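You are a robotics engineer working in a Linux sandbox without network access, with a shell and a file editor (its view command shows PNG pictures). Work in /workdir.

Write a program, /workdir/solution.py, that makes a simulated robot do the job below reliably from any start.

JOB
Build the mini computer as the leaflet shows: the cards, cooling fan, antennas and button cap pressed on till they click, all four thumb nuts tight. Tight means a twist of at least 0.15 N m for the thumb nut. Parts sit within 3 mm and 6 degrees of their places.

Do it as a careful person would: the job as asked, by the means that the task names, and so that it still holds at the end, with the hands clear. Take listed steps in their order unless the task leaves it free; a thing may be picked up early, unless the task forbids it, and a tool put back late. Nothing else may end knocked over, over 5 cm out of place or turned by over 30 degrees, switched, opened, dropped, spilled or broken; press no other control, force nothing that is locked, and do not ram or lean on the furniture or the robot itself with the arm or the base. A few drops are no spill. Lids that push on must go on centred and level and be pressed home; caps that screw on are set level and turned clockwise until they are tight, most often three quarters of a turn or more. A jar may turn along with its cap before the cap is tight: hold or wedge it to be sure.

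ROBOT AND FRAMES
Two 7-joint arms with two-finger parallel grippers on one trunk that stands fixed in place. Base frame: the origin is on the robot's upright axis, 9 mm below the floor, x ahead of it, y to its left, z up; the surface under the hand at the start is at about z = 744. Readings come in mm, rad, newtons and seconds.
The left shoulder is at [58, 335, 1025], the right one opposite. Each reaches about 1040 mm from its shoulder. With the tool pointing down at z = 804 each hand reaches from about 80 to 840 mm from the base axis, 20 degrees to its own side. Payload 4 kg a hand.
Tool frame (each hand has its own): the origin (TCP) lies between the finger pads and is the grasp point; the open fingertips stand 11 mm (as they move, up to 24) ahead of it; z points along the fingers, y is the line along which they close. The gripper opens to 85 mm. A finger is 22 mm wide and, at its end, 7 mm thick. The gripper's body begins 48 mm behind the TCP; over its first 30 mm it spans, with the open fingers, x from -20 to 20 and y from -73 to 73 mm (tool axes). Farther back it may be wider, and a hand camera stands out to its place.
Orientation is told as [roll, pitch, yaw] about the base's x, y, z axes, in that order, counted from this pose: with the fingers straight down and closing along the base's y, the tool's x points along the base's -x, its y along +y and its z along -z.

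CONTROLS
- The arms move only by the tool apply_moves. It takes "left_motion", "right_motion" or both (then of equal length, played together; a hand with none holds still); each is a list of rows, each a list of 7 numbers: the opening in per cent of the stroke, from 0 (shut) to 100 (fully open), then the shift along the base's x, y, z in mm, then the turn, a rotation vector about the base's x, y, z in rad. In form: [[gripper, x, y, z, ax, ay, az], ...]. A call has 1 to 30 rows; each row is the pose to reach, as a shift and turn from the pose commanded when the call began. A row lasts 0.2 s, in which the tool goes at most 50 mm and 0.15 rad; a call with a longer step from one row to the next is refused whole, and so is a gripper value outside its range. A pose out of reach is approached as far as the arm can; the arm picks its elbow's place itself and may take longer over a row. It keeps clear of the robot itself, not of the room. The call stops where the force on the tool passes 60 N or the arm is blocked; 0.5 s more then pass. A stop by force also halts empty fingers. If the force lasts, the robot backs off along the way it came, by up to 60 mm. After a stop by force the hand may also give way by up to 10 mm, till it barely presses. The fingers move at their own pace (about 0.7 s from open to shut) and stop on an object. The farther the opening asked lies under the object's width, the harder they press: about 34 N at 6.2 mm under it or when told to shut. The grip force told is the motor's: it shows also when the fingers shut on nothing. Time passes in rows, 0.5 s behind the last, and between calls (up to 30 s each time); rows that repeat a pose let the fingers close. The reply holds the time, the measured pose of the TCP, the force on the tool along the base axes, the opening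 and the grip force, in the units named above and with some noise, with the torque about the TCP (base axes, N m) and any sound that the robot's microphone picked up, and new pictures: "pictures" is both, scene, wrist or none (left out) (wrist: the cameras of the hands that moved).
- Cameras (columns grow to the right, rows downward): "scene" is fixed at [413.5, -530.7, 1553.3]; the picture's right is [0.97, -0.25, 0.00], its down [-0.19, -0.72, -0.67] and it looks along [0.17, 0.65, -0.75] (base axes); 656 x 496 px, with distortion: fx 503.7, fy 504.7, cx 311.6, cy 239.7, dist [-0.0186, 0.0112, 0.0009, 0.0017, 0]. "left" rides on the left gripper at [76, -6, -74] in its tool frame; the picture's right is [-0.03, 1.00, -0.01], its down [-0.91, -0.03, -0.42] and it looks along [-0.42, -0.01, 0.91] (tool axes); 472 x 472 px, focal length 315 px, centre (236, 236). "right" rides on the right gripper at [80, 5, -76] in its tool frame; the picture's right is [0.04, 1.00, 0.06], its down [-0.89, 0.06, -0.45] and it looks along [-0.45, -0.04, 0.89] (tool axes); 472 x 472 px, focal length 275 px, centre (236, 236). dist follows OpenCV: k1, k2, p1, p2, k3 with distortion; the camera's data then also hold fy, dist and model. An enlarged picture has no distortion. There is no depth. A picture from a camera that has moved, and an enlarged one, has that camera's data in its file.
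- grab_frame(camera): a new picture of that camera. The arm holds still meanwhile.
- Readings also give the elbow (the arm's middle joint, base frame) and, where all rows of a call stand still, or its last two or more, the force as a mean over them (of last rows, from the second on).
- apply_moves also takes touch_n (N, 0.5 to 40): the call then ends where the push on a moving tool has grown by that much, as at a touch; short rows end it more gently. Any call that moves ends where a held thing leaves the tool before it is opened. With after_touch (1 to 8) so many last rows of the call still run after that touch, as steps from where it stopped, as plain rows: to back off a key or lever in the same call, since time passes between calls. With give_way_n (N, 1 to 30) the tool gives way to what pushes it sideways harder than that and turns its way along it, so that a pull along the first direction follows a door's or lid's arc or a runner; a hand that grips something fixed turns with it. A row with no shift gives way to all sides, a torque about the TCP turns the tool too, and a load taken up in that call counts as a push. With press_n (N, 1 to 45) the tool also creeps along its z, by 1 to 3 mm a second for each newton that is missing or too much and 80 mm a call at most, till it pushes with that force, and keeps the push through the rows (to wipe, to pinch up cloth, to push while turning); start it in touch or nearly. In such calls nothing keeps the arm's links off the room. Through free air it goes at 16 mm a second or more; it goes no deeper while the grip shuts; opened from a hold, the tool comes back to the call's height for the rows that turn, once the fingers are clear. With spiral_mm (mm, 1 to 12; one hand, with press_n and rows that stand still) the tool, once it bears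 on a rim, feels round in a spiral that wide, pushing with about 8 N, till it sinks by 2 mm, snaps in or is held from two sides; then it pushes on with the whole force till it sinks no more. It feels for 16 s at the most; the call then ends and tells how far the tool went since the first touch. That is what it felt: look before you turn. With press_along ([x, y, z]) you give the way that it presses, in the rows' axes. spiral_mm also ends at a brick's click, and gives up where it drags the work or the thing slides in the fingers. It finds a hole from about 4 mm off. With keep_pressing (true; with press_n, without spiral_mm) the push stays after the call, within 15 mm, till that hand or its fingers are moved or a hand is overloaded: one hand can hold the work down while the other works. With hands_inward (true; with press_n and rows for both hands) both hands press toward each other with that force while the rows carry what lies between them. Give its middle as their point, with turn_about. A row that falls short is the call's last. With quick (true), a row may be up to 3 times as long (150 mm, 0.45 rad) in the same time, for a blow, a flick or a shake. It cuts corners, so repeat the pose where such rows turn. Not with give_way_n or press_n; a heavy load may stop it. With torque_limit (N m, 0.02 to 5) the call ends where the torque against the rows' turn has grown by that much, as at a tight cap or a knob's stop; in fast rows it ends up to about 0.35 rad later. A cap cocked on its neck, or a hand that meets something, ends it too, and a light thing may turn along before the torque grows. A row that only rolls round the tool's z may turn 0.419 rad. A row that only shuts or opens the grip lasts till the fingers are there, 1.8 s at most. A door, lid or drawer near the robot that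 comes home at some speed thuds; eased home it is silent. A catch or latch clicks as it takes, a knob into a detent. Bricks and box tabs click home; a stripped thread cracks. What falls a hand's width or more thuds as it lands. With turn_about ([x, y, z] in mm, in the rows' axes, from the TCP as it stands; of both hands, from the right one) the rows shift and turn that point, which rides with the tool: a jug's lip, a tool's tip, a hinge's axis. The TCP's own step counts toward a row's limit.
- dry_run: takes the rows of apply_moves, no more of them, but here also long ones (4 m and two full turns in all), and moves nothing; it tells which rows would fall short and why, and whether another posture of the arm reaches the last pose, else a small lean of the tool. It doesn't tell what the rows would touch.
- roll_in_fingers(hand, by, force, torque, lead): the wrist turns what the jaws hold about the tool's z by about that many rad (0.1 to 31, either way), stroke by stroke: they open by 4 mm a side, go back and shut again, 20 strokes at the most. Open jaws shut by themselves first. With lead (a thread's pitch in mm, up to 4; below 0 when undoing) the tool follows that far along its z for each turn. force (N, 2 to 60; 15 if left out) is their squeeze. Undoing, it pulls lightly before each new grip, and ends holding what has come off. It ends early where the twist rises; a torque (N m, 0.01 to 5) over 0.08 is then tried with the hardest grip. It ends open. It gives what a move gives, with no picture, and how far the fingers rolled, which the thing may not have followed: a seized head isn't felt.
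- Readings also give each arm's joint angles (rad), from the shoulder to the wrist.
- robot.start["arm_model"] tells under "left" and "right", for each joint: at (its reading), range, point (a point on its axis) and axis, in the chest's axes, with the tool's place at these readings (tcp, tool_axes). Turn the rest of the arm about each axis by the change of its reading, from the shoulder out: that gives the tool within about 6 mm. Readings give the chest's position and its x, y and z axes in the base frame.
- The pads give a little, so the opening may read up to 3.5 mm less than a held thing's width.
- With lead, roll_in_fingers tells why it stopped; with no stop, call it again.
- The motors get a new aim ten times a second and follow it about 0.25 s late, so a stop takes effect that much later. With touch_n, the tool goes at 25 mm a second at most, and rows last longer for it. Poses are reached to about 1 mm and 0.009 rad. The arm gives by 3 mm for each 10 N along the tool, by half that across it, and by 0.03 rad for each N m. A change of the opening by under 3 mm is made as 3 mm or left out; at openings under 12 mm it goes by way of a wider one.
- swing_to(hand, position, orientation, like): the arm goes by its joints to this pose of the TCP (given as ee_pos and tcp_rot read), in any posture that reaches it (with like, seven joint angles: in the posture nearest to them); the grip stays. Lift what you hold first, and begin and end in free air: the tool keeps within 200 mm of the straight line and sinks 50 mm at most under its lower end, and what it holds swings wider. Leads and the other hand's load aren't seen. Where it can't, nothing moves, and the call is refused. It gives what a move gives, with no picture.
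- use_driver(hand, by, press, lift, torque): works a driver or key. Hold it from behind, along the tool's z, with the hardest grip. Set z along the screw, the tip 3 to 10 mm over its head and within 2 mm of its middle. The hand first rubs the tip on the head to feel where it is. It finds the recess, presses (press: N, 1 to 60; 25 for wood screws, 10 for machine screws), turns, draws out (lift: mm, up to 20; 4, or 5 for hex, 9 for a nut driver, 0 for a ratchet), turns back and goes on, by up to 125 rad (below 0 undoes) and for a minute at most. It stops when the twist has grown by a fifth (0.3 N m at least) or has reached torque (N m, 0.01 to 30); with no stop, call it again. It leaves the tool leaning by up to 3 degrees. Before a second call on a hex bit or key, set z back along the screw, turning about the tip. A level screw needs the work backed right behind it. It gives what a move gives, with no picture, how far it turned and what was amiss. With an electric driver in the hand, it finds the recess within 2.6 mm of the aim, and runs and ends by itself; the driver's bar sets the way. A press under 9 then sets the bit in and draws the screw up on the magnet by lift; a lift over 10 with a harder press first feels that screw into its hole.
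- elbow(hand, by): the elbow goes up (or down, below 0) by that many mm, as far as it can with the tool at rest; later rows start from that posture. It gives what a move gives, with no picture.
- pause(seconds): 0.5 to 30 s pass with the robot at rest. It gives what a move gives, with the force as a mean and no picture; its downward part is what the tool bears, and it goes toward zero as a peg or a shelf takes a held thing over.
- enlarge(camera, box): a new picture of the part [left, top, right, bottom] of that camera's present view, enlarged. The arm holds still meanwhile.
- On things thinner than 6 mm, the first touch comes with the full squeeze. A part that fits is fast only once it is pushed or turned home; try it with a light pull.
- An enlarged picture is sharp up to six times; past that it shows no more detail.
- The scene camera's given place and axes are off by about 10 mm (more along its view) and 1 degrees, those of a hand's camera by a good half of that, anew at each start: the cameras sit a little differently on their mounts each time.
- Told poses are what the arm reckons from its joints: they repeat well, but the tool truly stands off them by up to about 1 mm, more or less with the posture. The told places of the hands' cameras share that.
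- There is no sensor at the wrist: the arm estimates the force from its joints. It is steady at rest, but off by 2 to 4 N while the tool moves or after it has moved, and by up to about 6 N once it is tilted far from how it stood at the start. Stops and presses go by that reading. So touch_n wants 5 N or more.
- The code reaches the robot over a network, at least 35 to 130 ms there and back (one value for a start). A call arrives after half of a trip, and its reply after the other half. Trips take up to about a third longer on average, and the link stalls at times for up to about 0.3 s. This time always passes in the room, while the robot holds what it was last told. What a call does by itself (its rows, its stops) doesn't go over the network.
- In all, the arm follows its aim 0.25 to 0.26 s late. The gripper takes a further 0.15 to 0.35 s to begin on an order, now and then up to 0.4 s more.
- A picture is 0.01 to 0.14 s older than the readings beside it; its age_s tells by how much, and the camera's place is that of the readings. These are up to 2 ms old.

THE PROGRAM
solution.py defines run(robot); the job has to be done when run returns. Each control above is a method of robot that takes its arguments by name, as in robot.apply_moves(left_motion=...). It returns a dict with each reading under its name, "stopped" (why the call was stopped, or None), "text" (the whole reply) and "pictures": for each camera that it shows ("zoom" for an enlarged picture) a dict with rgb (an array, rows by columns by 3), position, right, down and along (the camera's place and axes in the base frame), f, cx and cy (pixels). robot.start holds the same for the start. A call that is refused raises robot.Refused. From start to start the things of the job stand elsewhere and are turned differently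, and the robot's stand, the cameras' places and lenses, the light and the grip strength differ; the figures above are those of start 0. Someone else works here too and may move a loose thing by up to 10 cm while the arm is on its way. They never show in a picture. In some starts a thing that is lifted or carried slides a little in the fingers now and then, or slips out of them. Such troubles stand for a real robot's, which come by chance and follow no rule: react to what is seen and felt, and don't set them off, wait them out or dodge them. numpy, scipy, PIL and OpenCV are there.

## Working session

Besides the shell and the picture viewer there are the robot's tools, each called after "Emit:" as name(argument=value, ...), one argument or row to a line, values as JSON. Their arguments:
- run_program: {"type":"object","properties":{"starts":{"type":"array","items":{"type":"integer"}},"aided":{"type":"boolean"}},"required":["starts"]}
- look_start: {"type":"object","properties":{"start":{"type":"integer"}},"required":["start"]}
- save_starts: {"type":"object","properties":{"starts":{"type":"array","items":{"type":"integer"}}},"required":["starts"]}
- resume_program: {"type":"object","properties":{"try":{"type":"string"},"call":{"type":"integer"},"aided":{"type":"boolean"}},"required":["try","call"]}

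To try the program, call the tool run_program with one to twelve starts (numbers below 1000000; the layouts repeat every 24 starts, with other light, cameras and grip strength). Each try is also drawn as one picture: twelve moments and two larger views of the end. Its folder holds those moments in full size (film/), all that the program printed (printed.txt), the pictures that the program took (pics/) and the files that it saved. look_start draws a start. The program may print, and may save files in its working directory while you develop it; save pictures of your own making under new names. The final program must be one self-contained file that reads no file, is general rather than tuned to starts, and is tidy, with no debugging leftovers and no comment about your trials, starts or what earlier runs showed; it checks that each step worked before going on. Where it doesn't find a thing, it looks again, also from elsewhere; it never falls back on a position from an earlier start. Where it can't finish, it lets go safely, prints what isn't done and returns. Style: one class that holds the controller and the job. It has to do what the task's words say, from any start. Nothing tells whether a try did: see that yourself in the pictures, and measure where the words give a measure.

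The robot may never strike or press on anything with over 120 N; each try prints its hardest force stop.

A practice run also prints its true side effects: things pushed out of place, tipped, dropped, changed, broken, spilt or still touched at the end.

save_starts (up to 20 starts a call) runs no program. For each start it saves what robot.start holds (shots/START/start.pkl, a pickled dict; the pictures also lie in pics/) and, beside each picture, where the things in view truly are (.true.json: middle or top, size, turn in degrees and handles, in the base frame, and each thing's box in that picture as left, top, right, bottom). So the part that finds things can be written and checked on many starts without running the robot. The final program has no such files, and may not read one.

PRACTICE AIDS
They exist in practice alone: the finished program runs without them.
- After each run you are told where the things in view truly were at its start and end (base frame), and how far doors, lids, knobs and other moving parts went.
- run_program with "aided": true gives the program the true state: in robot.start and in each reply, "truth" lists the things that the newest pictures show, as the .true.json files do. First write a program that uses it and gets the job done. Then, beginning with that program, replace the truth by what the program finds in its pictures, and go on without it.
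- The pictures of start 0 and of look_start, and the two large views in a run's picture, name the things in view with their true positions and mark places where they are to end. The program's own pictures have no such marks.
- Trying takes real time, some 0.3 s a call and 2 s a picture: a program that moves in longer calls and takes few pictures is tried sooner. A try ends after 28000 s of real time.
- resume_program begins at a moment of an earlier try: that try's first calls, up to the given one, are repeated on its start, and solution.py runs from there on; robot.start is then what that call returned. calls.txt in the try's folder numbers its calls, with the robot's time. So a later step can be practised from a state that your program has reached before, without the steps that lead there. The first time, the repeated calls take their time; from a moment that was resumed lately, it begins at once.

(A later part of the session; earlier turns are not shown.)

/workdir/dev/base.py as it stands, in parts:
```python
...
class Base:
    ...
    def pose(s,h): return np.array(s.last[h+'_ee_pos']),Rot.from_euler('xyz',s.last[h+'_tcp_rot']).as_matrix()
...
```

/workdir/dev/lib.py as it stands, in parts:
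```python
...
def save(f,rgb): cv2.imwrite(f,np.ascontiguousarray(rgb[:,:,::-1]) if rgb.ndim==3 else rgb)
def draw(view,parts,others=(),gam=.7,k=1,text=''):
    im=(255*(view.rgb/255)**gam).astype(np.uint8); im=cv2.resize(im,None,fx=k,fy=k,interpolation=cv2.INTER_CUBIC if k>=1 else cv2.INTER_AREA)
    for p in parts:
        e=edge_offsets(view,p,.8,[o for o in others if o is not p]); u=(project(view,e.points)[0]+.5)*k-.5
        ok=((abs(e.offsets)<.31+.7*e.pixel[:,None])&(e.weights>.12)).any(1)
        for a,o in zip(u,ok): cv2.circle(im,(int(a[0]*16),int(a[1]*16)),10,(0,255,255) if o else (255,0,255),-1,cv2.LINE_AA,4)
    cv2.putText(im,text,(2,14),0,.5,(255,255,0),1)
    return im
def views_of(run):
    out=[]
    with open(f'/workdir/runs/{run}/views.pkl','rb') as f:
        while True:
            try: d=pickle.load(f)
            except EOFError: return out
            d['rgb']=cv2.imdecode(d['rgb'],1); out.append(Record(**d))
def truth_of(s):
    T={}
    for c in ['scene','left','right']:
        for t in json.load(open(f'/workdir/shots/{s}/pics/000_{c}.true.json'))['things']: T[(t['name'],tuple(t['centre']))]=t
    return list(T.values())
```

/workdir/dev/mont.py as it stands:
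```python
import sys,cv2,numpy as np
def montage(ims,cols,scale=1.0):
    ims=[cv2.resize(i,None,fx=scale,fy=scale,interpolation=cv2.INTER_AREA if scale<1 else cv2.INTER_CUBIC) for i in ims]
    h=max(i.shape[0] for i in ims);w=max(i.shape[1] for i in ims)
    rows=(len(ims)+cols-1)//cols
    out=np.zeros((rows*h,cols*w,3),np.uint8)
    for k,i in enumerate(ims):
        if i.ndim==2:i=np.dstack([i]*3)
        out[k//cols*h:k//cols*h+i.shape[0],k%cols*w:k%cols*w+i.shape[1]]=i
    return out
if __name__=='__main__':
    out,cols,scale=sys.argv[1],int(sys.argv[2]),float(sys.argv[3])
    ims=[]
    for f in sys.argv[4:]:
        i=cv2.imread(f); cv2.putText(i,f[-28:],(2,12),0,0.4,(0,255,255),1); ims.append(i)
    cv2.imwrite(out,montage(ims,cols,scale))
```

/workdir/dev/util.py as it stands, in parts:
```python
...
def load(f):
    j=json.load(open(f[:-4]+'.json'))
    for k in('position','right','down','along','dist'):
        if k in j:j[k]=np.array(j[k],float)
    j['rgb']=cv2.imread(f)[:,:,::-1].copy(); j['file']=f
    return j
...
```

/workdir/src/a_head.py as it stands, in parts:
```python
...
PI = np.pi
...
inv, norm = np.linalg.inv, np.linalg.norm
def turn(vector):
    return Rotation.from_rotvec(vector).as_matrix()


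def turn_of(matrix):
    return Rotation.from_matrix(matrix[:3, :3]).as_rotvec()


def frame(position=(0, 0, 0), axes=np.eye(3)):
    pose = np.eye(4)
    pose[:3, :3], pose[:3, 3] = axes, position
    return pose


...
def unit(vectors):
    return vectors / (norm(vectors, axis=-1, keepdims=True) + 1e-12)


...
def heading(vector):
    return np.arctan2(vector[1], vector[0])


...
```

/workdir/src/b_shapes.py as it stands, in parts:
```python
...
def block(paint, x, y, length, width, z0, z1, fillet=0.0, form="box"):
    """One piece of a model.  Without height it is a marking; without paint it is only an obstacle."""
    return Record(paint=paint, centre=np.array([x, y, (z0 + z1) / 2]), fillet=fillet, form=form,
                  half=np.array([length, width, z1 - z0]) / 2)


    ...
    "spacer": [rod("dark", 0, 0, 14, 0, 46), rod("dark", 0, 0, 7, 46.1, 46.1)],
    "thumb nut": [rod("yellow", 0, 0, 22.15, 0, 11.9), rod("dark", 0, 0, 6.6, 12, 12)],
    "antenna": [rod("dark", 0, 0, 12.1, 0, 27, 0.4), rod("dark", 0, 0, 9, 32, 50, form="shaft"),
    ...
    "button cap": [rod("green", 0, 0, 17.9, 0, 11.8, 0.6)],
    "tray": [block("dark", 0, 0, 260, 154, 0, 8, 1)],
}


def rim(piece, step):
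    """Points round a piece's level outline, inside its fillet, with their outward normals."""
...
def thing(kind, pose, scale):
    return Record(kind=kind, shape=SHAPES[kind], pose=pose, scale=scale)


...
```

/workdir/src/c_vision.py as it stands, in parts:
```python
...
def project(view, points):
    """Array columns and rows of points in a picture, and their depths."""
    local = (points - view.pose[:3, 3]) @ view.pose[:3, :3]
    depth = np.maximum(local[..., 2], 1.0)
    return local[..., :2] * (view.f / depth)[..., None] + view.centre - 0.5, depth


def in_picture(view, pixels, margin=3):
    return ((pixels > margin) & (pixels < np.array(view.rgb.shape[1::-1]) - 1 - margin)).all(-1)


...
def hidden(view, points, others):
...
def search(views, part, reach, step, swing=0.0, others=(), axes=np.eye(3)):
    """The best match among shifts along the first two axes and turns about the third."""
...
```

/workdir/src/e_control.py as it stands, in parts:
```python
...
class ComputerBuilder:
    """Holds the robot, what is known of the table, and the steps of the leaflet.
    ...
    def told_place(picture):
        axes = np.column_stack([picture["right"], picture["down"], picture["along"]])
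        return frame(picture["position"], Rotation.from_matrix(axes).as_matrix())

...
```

```bash
cd /workdir/dev && python3 - <<'E'
from lib import *
V=views_of('008_start1')
save('/workdir/view/a.png',montage([draw(v,[],text=str(i)) for i,v in enumerate(V)],4,0.9))
E
cut -c1-330 ../runs/008_start1/trace.txt | grep apply; cat ../runs/008_start*/log.txt
```

```text
1 apply_moves right {'right_motion': 22} t 5.0 [308.1, -389.4, 1014.4] [0.002, -0.002, -2.768] F [-0.2, 0.6, -0.9] T [-0.21, -0.12, 0.0] w 85.1 0.1 q [-1.573, -0.185, -1.117, 2.023, -0.175, 1.204, 0.899] [51.1, -247.0, 1437.0] 
2 apply_moves right {'right_motion': 3} t 6.2 [289.9, -400.2, 1009.7] [0.002, 0.002, 3.14] F [-0.6, -0.2, 0.3] T [-0.08, -0.11, -0.16] w 85.1 0.1 q [-1.662, -0.271, -1.052, 2.068, -0.25, 1.218, 0.712] [62.1, -212.1, 1429.1] 
3 apply_moves left {'left_motion': 21} t 11.1 [430.6, 140.2, 1071.0] [0.021, 0.33, 2.616] F [-1.0, -0.6, -0.7] T [0.18, 0.14, 0.07] w 85.1 0.0 q [0.768, 0.024, 0.347, 1.812, -0.075, 0.984, 0.14] [73.1, 326.2, 1445.0] 
5 apply_moves left {'left_motion': 6} t 13.2 [667.0, 121.1, 1063.3] [-0.056, 0.527, 2.787] F [-1.6, 1.7, 1.4] T [-0.15, 0.1, 0.09] w 85.1 0.0 q [0.642, 0.461, 0.456, 1.377, -0.244, 0.822, 0.176] [214.9, 221.1, 1400.9] 
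7 apply_moves left {'left_motion': 6} t 15.2 [654.8, 349.6, 1066.0] [-0.157, 0.496, -3.14] F [-1.8, -0.9, 1.7] T [0.15, 0.14, 0.09] w 85.1 0.0 q [0.511, 0.396, 0.665, 1.501, -0.147, 0.819, 0.082] [208.0, 253.8, 1410.9] 
9 apply_moves left {'left_motion': 6} t 17.1 [419.8, 383.3, 1072.7] [-0.189, 0.363, -2.972] F [-0.4, -0.8, -0.3] T [0.17, -0.01, -0.05] w 85.1 0.1 q [0.892, -0.148, 0.709, 1.96, 0.457, 1.056, -0.56] [28.9, 379.0, 1442.0] 
11 apply_moves left {'left_motion': 5} t 19.0 [289.8, 399.2, 1009.2] [0.004, -0.007, -3.135] F [-1.1, 0.5, 1.7] T [0.08, 0.0, 0.01] w 85.1 0.1 q [0.922, -0.281, 0.974, 2.112, 0.244, 1.208, -0.063] [-0.9, 424.1, 1430.0] 
12 apply_moves right {'right_motion': 7} t 21.2 [423.4, -127.9, 1064.6] [-0.092, 0.379, -2.642] F [-0.6, -0.5, -0.7] T [-0.11, -0.16, -0.28] w 85.1 0.1 q [-1.454, -0.367, -1.415, 1.843, -0.696, 1.134, 0.747] [31.1, -175.9, 1414.7] 
14 apply_moves right {'right_motion': 6} t 23.2 [664.8, -109.1, 1056.8] [-0.017, 0.587, -2.791] F [-0.7, 0.1, 0.3] T [-0.16, -0.09, -0.22] w 85.1 0.1 q [-2.162, -0.702, -1.864, 1.429, -1.07, 1.045, 0.754] [203.0, -92.9, 1342.0] 
16 apply_moves right {'right_motion': 6} t 25.2 [657.2, -339.1, 1058.2] [0.101, 0.558, -3.138] F [-0.4, -0.2, -0.9] T [-0.3, 0.07, -0.21] w 85.1 0.1 q [-2.335, -0.7, -1.695, 1.546, -0.984, 1.014, 0.719] [242.2, -121.8, 1342.1] 
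18 apply_moves right {'right_motion': 6} t 27.2 [422.2, -371.0, 1063.5] [0.119, 0.417, 2.985] F [-1.1, -0.3, 0.3] T [-0.16, -0.18, -0.05] w 85.1 0.1 q [-1.707, -0.588, -1.026, 1.991, -0.665, 1.091, 0.674] [84.1, -92.8, 1372.0] 
20 apply_moves right {'right_motion': 5} t 29.1 [290.0, -400.3, 1010.2] [0.002, -0.005, 3.142] F [-0.2, 1.3, -0.1] T [-0.29, 0.07, -0.29] w 85.1 0.1 q [-1.833, -0.367, -1.105, 2.061, -0.337, 1.271, 0.859] [91.8, -177.1, 1415.9] cat: '../runs/008_start*/log.txt': No such file or directory
```

View /workdir/view/a.png

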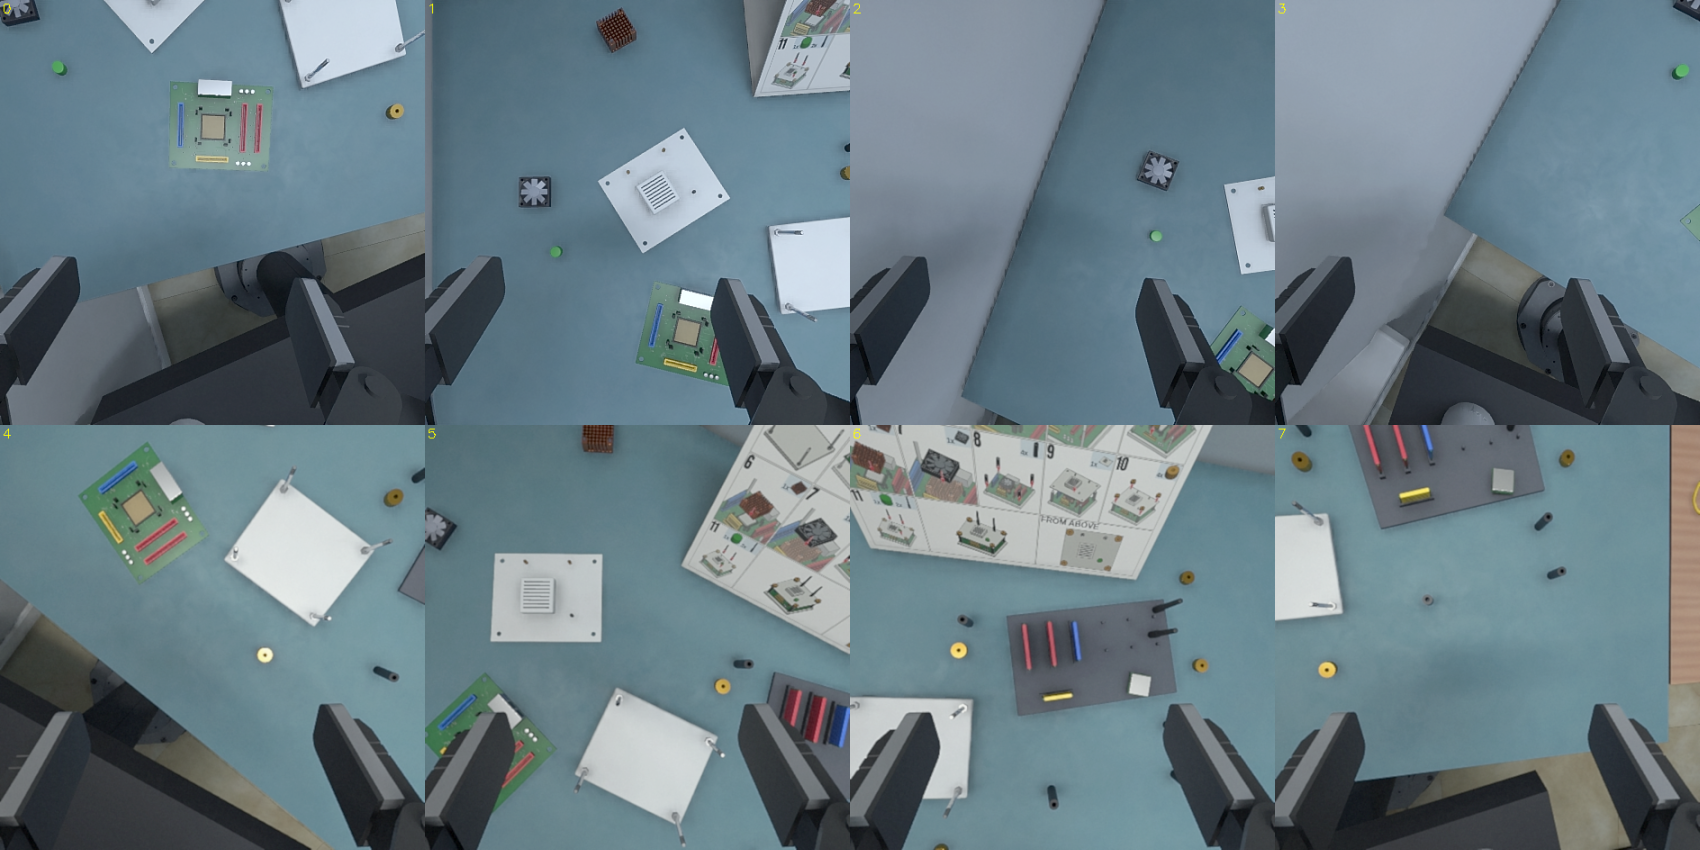

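```bash
cd /workdir/dev && cat >> lib.py <<'E'
def ortho(V,z,res=2.5,x0=150,x1=1300,y0=-900,y1=900):
    gx,gy=np.meshgrid(np.arange(x1,x0,-res),np.arange(y1,y0,-res),indexing='ij');P=np.dstack([gx,gy,0*gx+z])
    out=np.zeros(gx.shape+(3,),np.uint8);best=np.full(gx.shape,1e9)
    for v in V:
        u,d=project(v,P);ok=in_picture(v,u,1);Q=P[::4,::4];h=hidden(v,Q.reshape(-1,3),[]).reshape(Q.shape[:2]).astype(np.uint8)
        ok&=cv2.resize(cv2.dilate(h,np.ones((3,3))),gx.shape[::-1])==0
        c=norm(P-v.pose[:3,3],axis=2);ok&=c<best;best[ok]=c[ok];out[ok]=cv2.remap(v.rgb,u.astype(np.float32),None,1)[ok]
    for x in range(200,x1,200): cv2.line(out,(0,int((x1-x)/res)),(9999,int((x1-x)/res)),(255,255,255),1) ;cv2.putText(out,str(x),(0,int((x1-x)/res)),0,.4,(255,255,0))
    for y in range(-800,y1,200): cv2.line(out,(int((y1-y)/res),0),(int((y1-y)/res),9999),(255,255,255),1);cv2.putText(out,str(y),(int((y1-y)/res),12),0,.4,(255,255,0))
    return out
def table_z(s): 
    t=[t for t in truth_of(s) if t['name']=='spacer' or t['name']=='thumb nut']; return min(a['centre'][2]-a['size'][2]/2 for a in t)
E
python3 - <<'E'
from lib import *
print(truth_of(1)[0])
save('/workdir/view/a.png',montage([ortho(views_of(f'008_start{s}'),table_z(s),2) for s in (0,1,5,9)],2))
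E
```

```text
{'name': 'base plate', 'centre': [578.0, -164.0, 768.0], 'size': [162.0, 134.0, 76.0], 'yaw': 83.0, 'tilt': 0, 'foot_top_z': [729.0, 806.0], 'box': [268, 186, 425, 306]}
```

View /workdir/view/a.png

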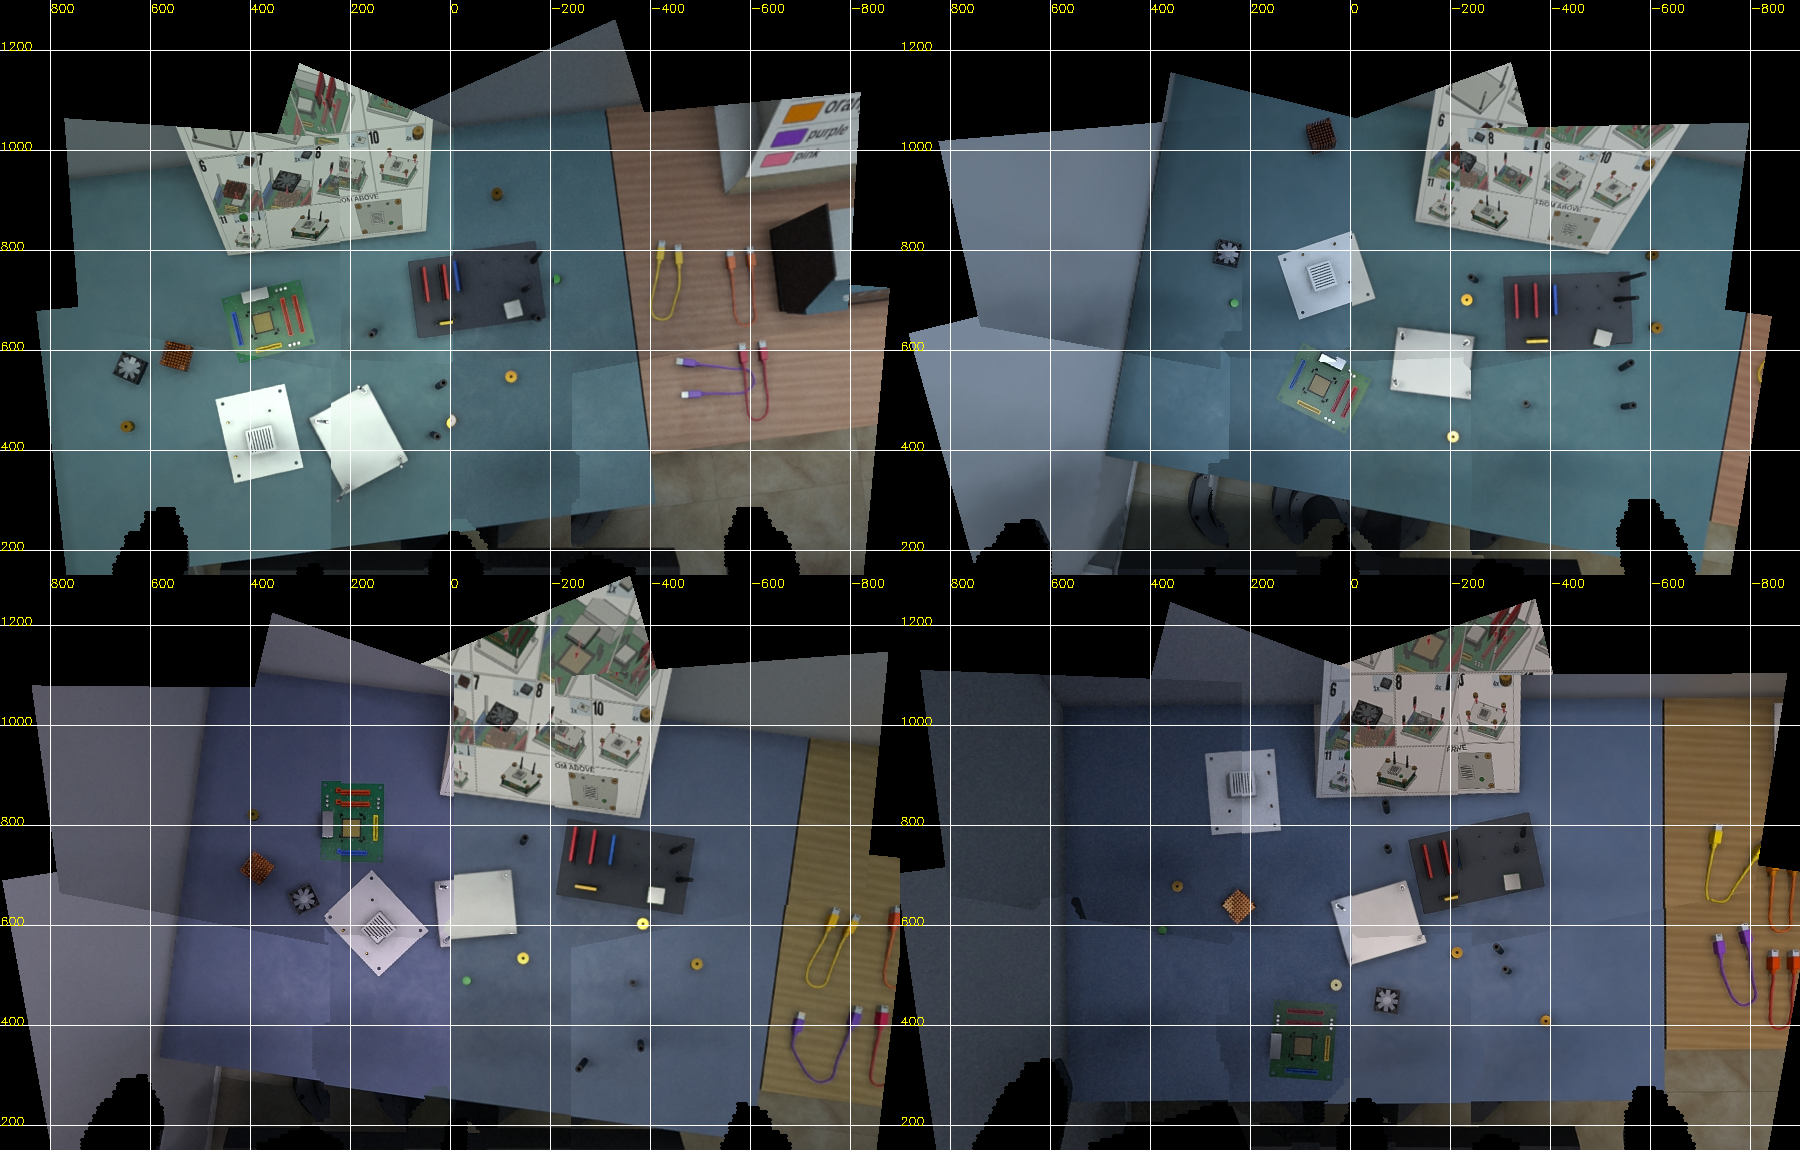

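```bash
cd /workdir/dev && python3 - <<'E'
from lib import *
p=pickle.load(open('/workdir/runs/008_start0/scene.pkl','rb'));print({k:v for k,v in p.items() if k!='rgb'})
C=np.array(p['position']);R=np.column_stack([p['right'],p['down'],p['along']])
ray=lambda u,v:R@[(u-p['cx'])/p['f'],(v-p['cy'])/p['f'],1]
bl,br=[C+ray(*q)*(744-C[2])/ray(*q)[2] for q in((353,142),(438,228))];print(bl,br,norm(bl-br));e=unit(bl-br)
for q,b in(((418,37),bl),((532,137),br)):
    r=ray(*q);t=C+r*((b-C)@e)/(r@e);print(t,norm(t-b),np.degrees(np.arcsin((t-b)[2]/norm(t-b))))
ims=[pickle.load(open(f'/workdir/runs/008_start{s}/scene.pkl','rb'))['rgb'] for s in(0,1,5,9)]
save('/workdir/view/a.png',montage([(255*(i/255)**.7).astype(np.uint8) for i in ims],2,1.3))
E
```

```text
{'position': array([ 413.5, -530.7, 1553.3]), 'right': array([ 0.969, -0.249,  0.   ]), 'down': array([-0.185, -0.722, -0.667]), 'along': array([ 0.166,  0.646, -0.745]), 'f': 503.7, 'cx': 311.6, 'cy': 239.7, 'fy': 504.7, 'dist': array([-0.019,  0.011,  0.001,  0.002,  0.   ]), 'model': 'radial', 'age_s': 0.109}
[783.394 475.032 744.   ] [871.819 134.859 744.   ] 351.4782065368654
[940.704 515.924 988.512] 293.6067374929607 56.386127649979805
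[1071.689  186.814  914.259] 267.64773791399136 39.50398706337859
```

View /workdir/view/a.png

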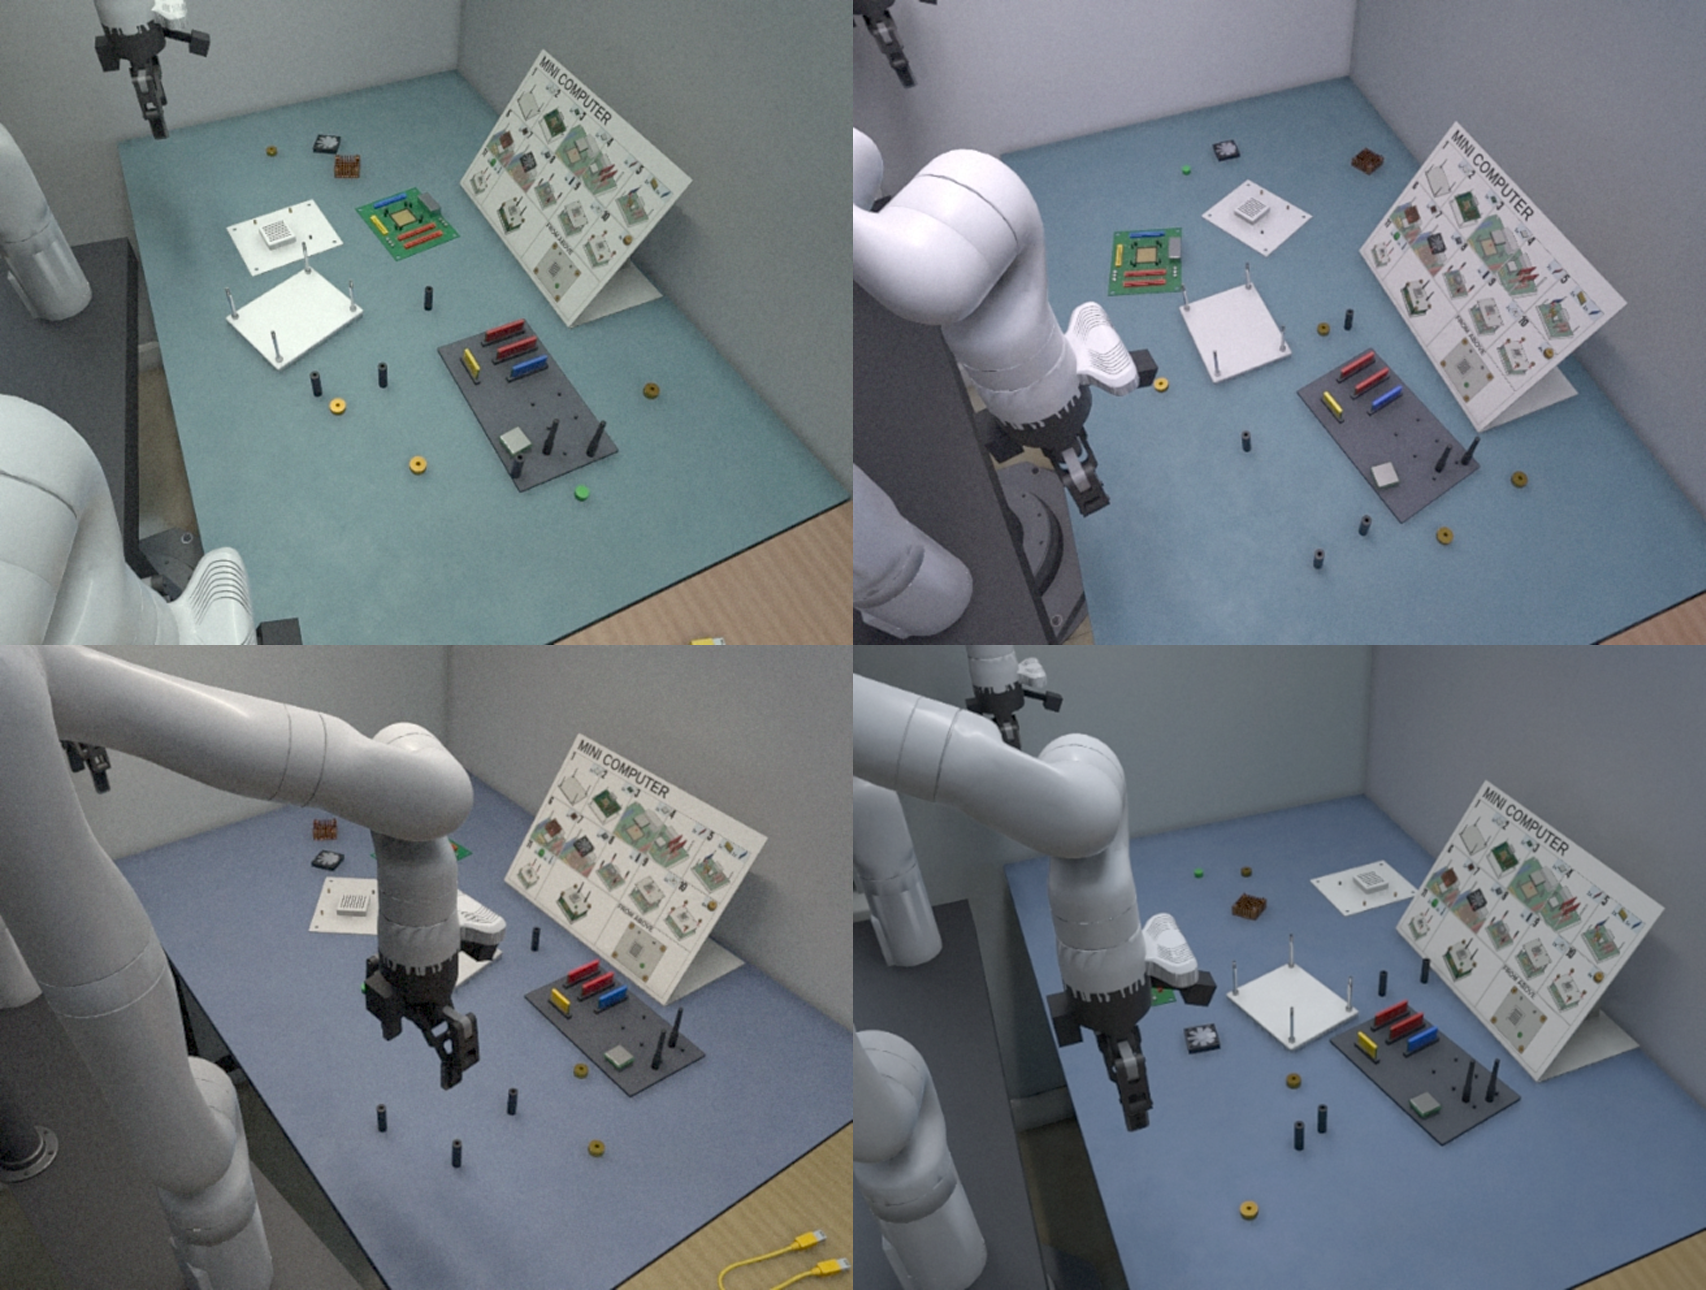

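```bash
cd /workdir/dev && python3 - <<'E'
from lib import *
for s,o,Q in((0,(0,0),[(460,184),(569,327),(543,50),(692,180)]),(1,(853,0),[(1359,252),(1480,432),(1456,122),(1627,302)]),(5,(0,645),[(504,880),(667,1006),(579,733),(767,838)]),(9,(853,645),[(1396,930),(1539,1082),(1486,781),(1665,908)])):
  p=pickle.load(open(f'/workdir/runs/008_start{s}/scene.pkl','rb'));Q=(np.array(Q)-o)/1.3
  C=np.array(p['position']);R=np.column_stack([p['right'],p['down'],p['along']])
  ray=lambda u,v:R@[(u-p['cx'])/p['f'],(v-p['cy'])/p['f'],1]
  bl,br=[C+ray(*q)*(table_z(s)-C[2])/ray(*q)[2] for q in Q[:2]];print(s,bl,br,norm(bl-br));e=unit(bl-br)
  for q,b in((Q[2],bl),(Q[3],br)):
    r=ray(*q);t=C+r*((b-C)@e)/(r@e);print('   ',t,norm(t-b),np.degrees(np.arcsin((t-b)[2]/norm(t-b))))
E
```

```text
0 [786.125 476.351 744.   ] [843.2    71.886 744.   ] 408.47177059002956
    [930.884 496.778 995.368] 290.788869310214 59.81805073853702
    [986.781  92.148 994.977] 289.8540733277882 59.982523212481
1 [ 858.409 -129.246  729.5  ] [ 807.583 -509.949  729.5  ] 384.08017350584055
    [ 996.168 -147.638  969.326] 277.18641132511823 59.90729237712224
    [ 940.389 -527.679  975.615] 280.22212373736613 61.43632806473419
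5 [891.221  38.621 730.   ] [ 833.495 -381.384  730.   ] 423.95302788387954
    [1041.303   17.994  989.019] 300.0680820408813 59.67773863175343
    [ 972.017 -400.422  992.974] 297.83555859048874 62.00022230295751
9 [874.574  72.772 739.   ] [ 885.997 -336.458  739.   ] 409.38984310446995
    [1019.748   76.824  995.389] 294.66406023003145 60.47082834623842
    [1026.092 -332.548  998.267] 294.7221779032229 61.605990747424876
```

```bash
cd /workdir && python3 - <<'E'
s=open('src/b_shapes.py').read()
s=s.replace('''    "tray": [block("dark", 0, 0, 260, 154, 0, 8, 1)],
''','''    "tray": [block("dark", 0, 0, 260, 154, 0, 8, 1)],
    "leaflet": [block("white", 143, 0, 286, 400, 0, 0), block(None, 150, 0, 310, 430, -100, 0)],
    "table": [block("cloth", 0, 0, 800, 1200, 0, 0)],
    "walls": [block(None, 600, 0, 400, 3000, 0, 1500), block(None, 0, 800, 3000, 400, 0, 1500)],
''')
open('src/b_shapes.py','w').write(s)
E
cd dev && cat > t_table.py <<'E'
from lib import *
def scene_view(p):
    K=np.array([[p['f'],0,p['cx']-.5],[0,p['fy'],p['cy']-.5],[0,0,1]]);K2=K.copy();K2[1,1]=p['f']
    return Record(hand=None,rgb=cv2.undistort(p['rgb'],K,np.array(p['dist']),None,K2),f=p['f'],centre=np.array([p['cx'],p['cy']]),pose=ComputerBuilder.told_place(p),fingers=[],cache={})
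ims=[]
for s in range(24):
    st=pickle.load(open(f'/workdir/shots/{s}/start.pkl','rb'));v=scene_view(st['pictures']['scene']);t0=time.time()
    T=thing('table',frame((640,0,736)),1.0)
    sc,T=search([v],T,440,20,.6); sc2,T=search([v],T,30,5,.06)
    L=thing('leaflet',T.pose@frame((220,0,0),turn(-PI/3*Y)),1.0)
    sl,L=search([v],L,400,16,.3);sl2,L=search([v],L,25,6,.1)
    c=inv(T.pose)@v.pose
    print(s,round(sc,2),round(sc2,2),T.pose[:2,3],round(np.degrees(turn_of(T.pose)[2]),1),'cam',c[:3,3].round(),'leaf',round(sl,2),round(sl2,2),(inv(T.pose)@L.pose)[:2,3].round(),round(np.degrees(heading((inv(T.pose)@L.pose)[:3,0]))),round(time.time()-t0,1))
    ims.append(draw(v,[T,L],text=str(s),k=.5))
save('/workdir/view/a.png',montage(ims,6))
E
python3 t_table.py
```

```text
0 0.39 0.28 [590. 240.] 8.3 cam [-286. -737.  817.] leaf 0.58 0.54 [231.   4.] 2 0.1
1 0.38 0.3 [ 670. -200.] -10.1 cam [-244. -569.  856.] leaf 0.62 0.6 [176. -87.] 2 0.1
2 0.26 0.23 [ 645. -135.] 4.8 cam [-521. -575.  700.] leaf 0.64 0.68 [183.  -9.] -2 0.1
3 0.36 0.3 [655. -10.] -1.2 cam [-262. -714.  708.] leaf 0.57 0.65 [179. -31.] 2 0.1
4 0.53 0.51 [625. 110.] -1.8 cam [-494. -883.  474.] leaf 0.64 0.57 [ 176. -109.] -2 0.1
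5 0.35 0.33 [655. -65.] -8.3 cam [-633. -904.  919.] leaf 0.6 0.52 [210. -91.] 3 0.1
6 0.37 0.29 [685. -50.] 1.2 cam [-398. -833.  975.] leaf 0.62 0.68 [ 175. -149.] -2 0.1
7 0.39 0.35 [470. 145.] -1.8 cam [-321. -713.  696.] leaf 0.56 0.57 [ 411. -106.] 0 0.1
8 0.41 0.38 [675.  30.] 4.2 cam [-370. -693.  697.] leaf 0.47 0.4 [213. -89.] 6 0.1
9 0.41 0.36 [660. -25.] 0.0 cam [-435. -973.  878.] leaf 0.56 0.5 [ 220. -107.] 5 0.1
10 0.31 0.2 [535.  80.] -21.5 cam [-213. -669.  797.] leaf 0.4 0.29 [526.  97.] 5 0.1
11 0.45 0.43 [620.   0.] 4.8 cam [-282.   98. 1158.] leaf 0.54 0.68 [186. -96.] -2 0.1
12 0.4 0.39 [625.   0.] -6.6 cam [-333. -787.  717.] leaf 0.62 0.53 [ 209. -104.] 3 0.1
13 0.48 0.36 [ 690. -105.] -6.6 cam [-489.  -79. 1413.] leaf 0.61 0.49 [ 221. -151.] 0 0.1
14 0.45 0.34 [650. 120.] 6.0 cam [-251.  -59. 1118.] leaf 0.53 0.41 [ 199. -109.] 1 0.1
15 0.45 0.43 [ 660. -150.] -8.9 cam [-761. -769. 1111.] leaf 0.39 0.34 [ 235. -114.] -6 0.1
16 0.31 0.33 [625.  30.] -0.6 cam [-636. -983.  803.] leaf 0.68 0.69 [211. -80.] 0 0.1
17 0.44 0.41 [650.   5.] 1.8 cam [-349. -968.  882.] leaf 0.54 0.5 [ 194. -117.] 0 0.1
18 0.46 0.3 [650.  55.] -1.2 cam [ -411. -1058.   849.] leaf 0.58 0.63 [190. -97.] 0 0.1
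19 0.35 0.36 [595.  60.] 0.0 cam [-265. -734.  659.] leaf 0.56 0.58 [204. -70.] 0 0.1
20 0.52 0.46 [645.  70.] 8.9 cam [-471. -720.  695.] leaf 0.52 0.62 [193. -77.] 3 0.1
21 0.33 0.27 [685.   5.] -10.1 cam [-282. -706.  950.] leaf 0.44 0.49 [ 221. -136.] 2 0.1
22 0.41 0.39 [635. -15.] 0.6 cam [-477. -986.  797.] leaf 0.56 0.54 [187. -54.] 0 0.1
23 0.46 0.35 [660. -10.] -7.2 cam [-366. -686.  735.] leaf 0.56 0.43 [237. -94.] 10 0.1
```

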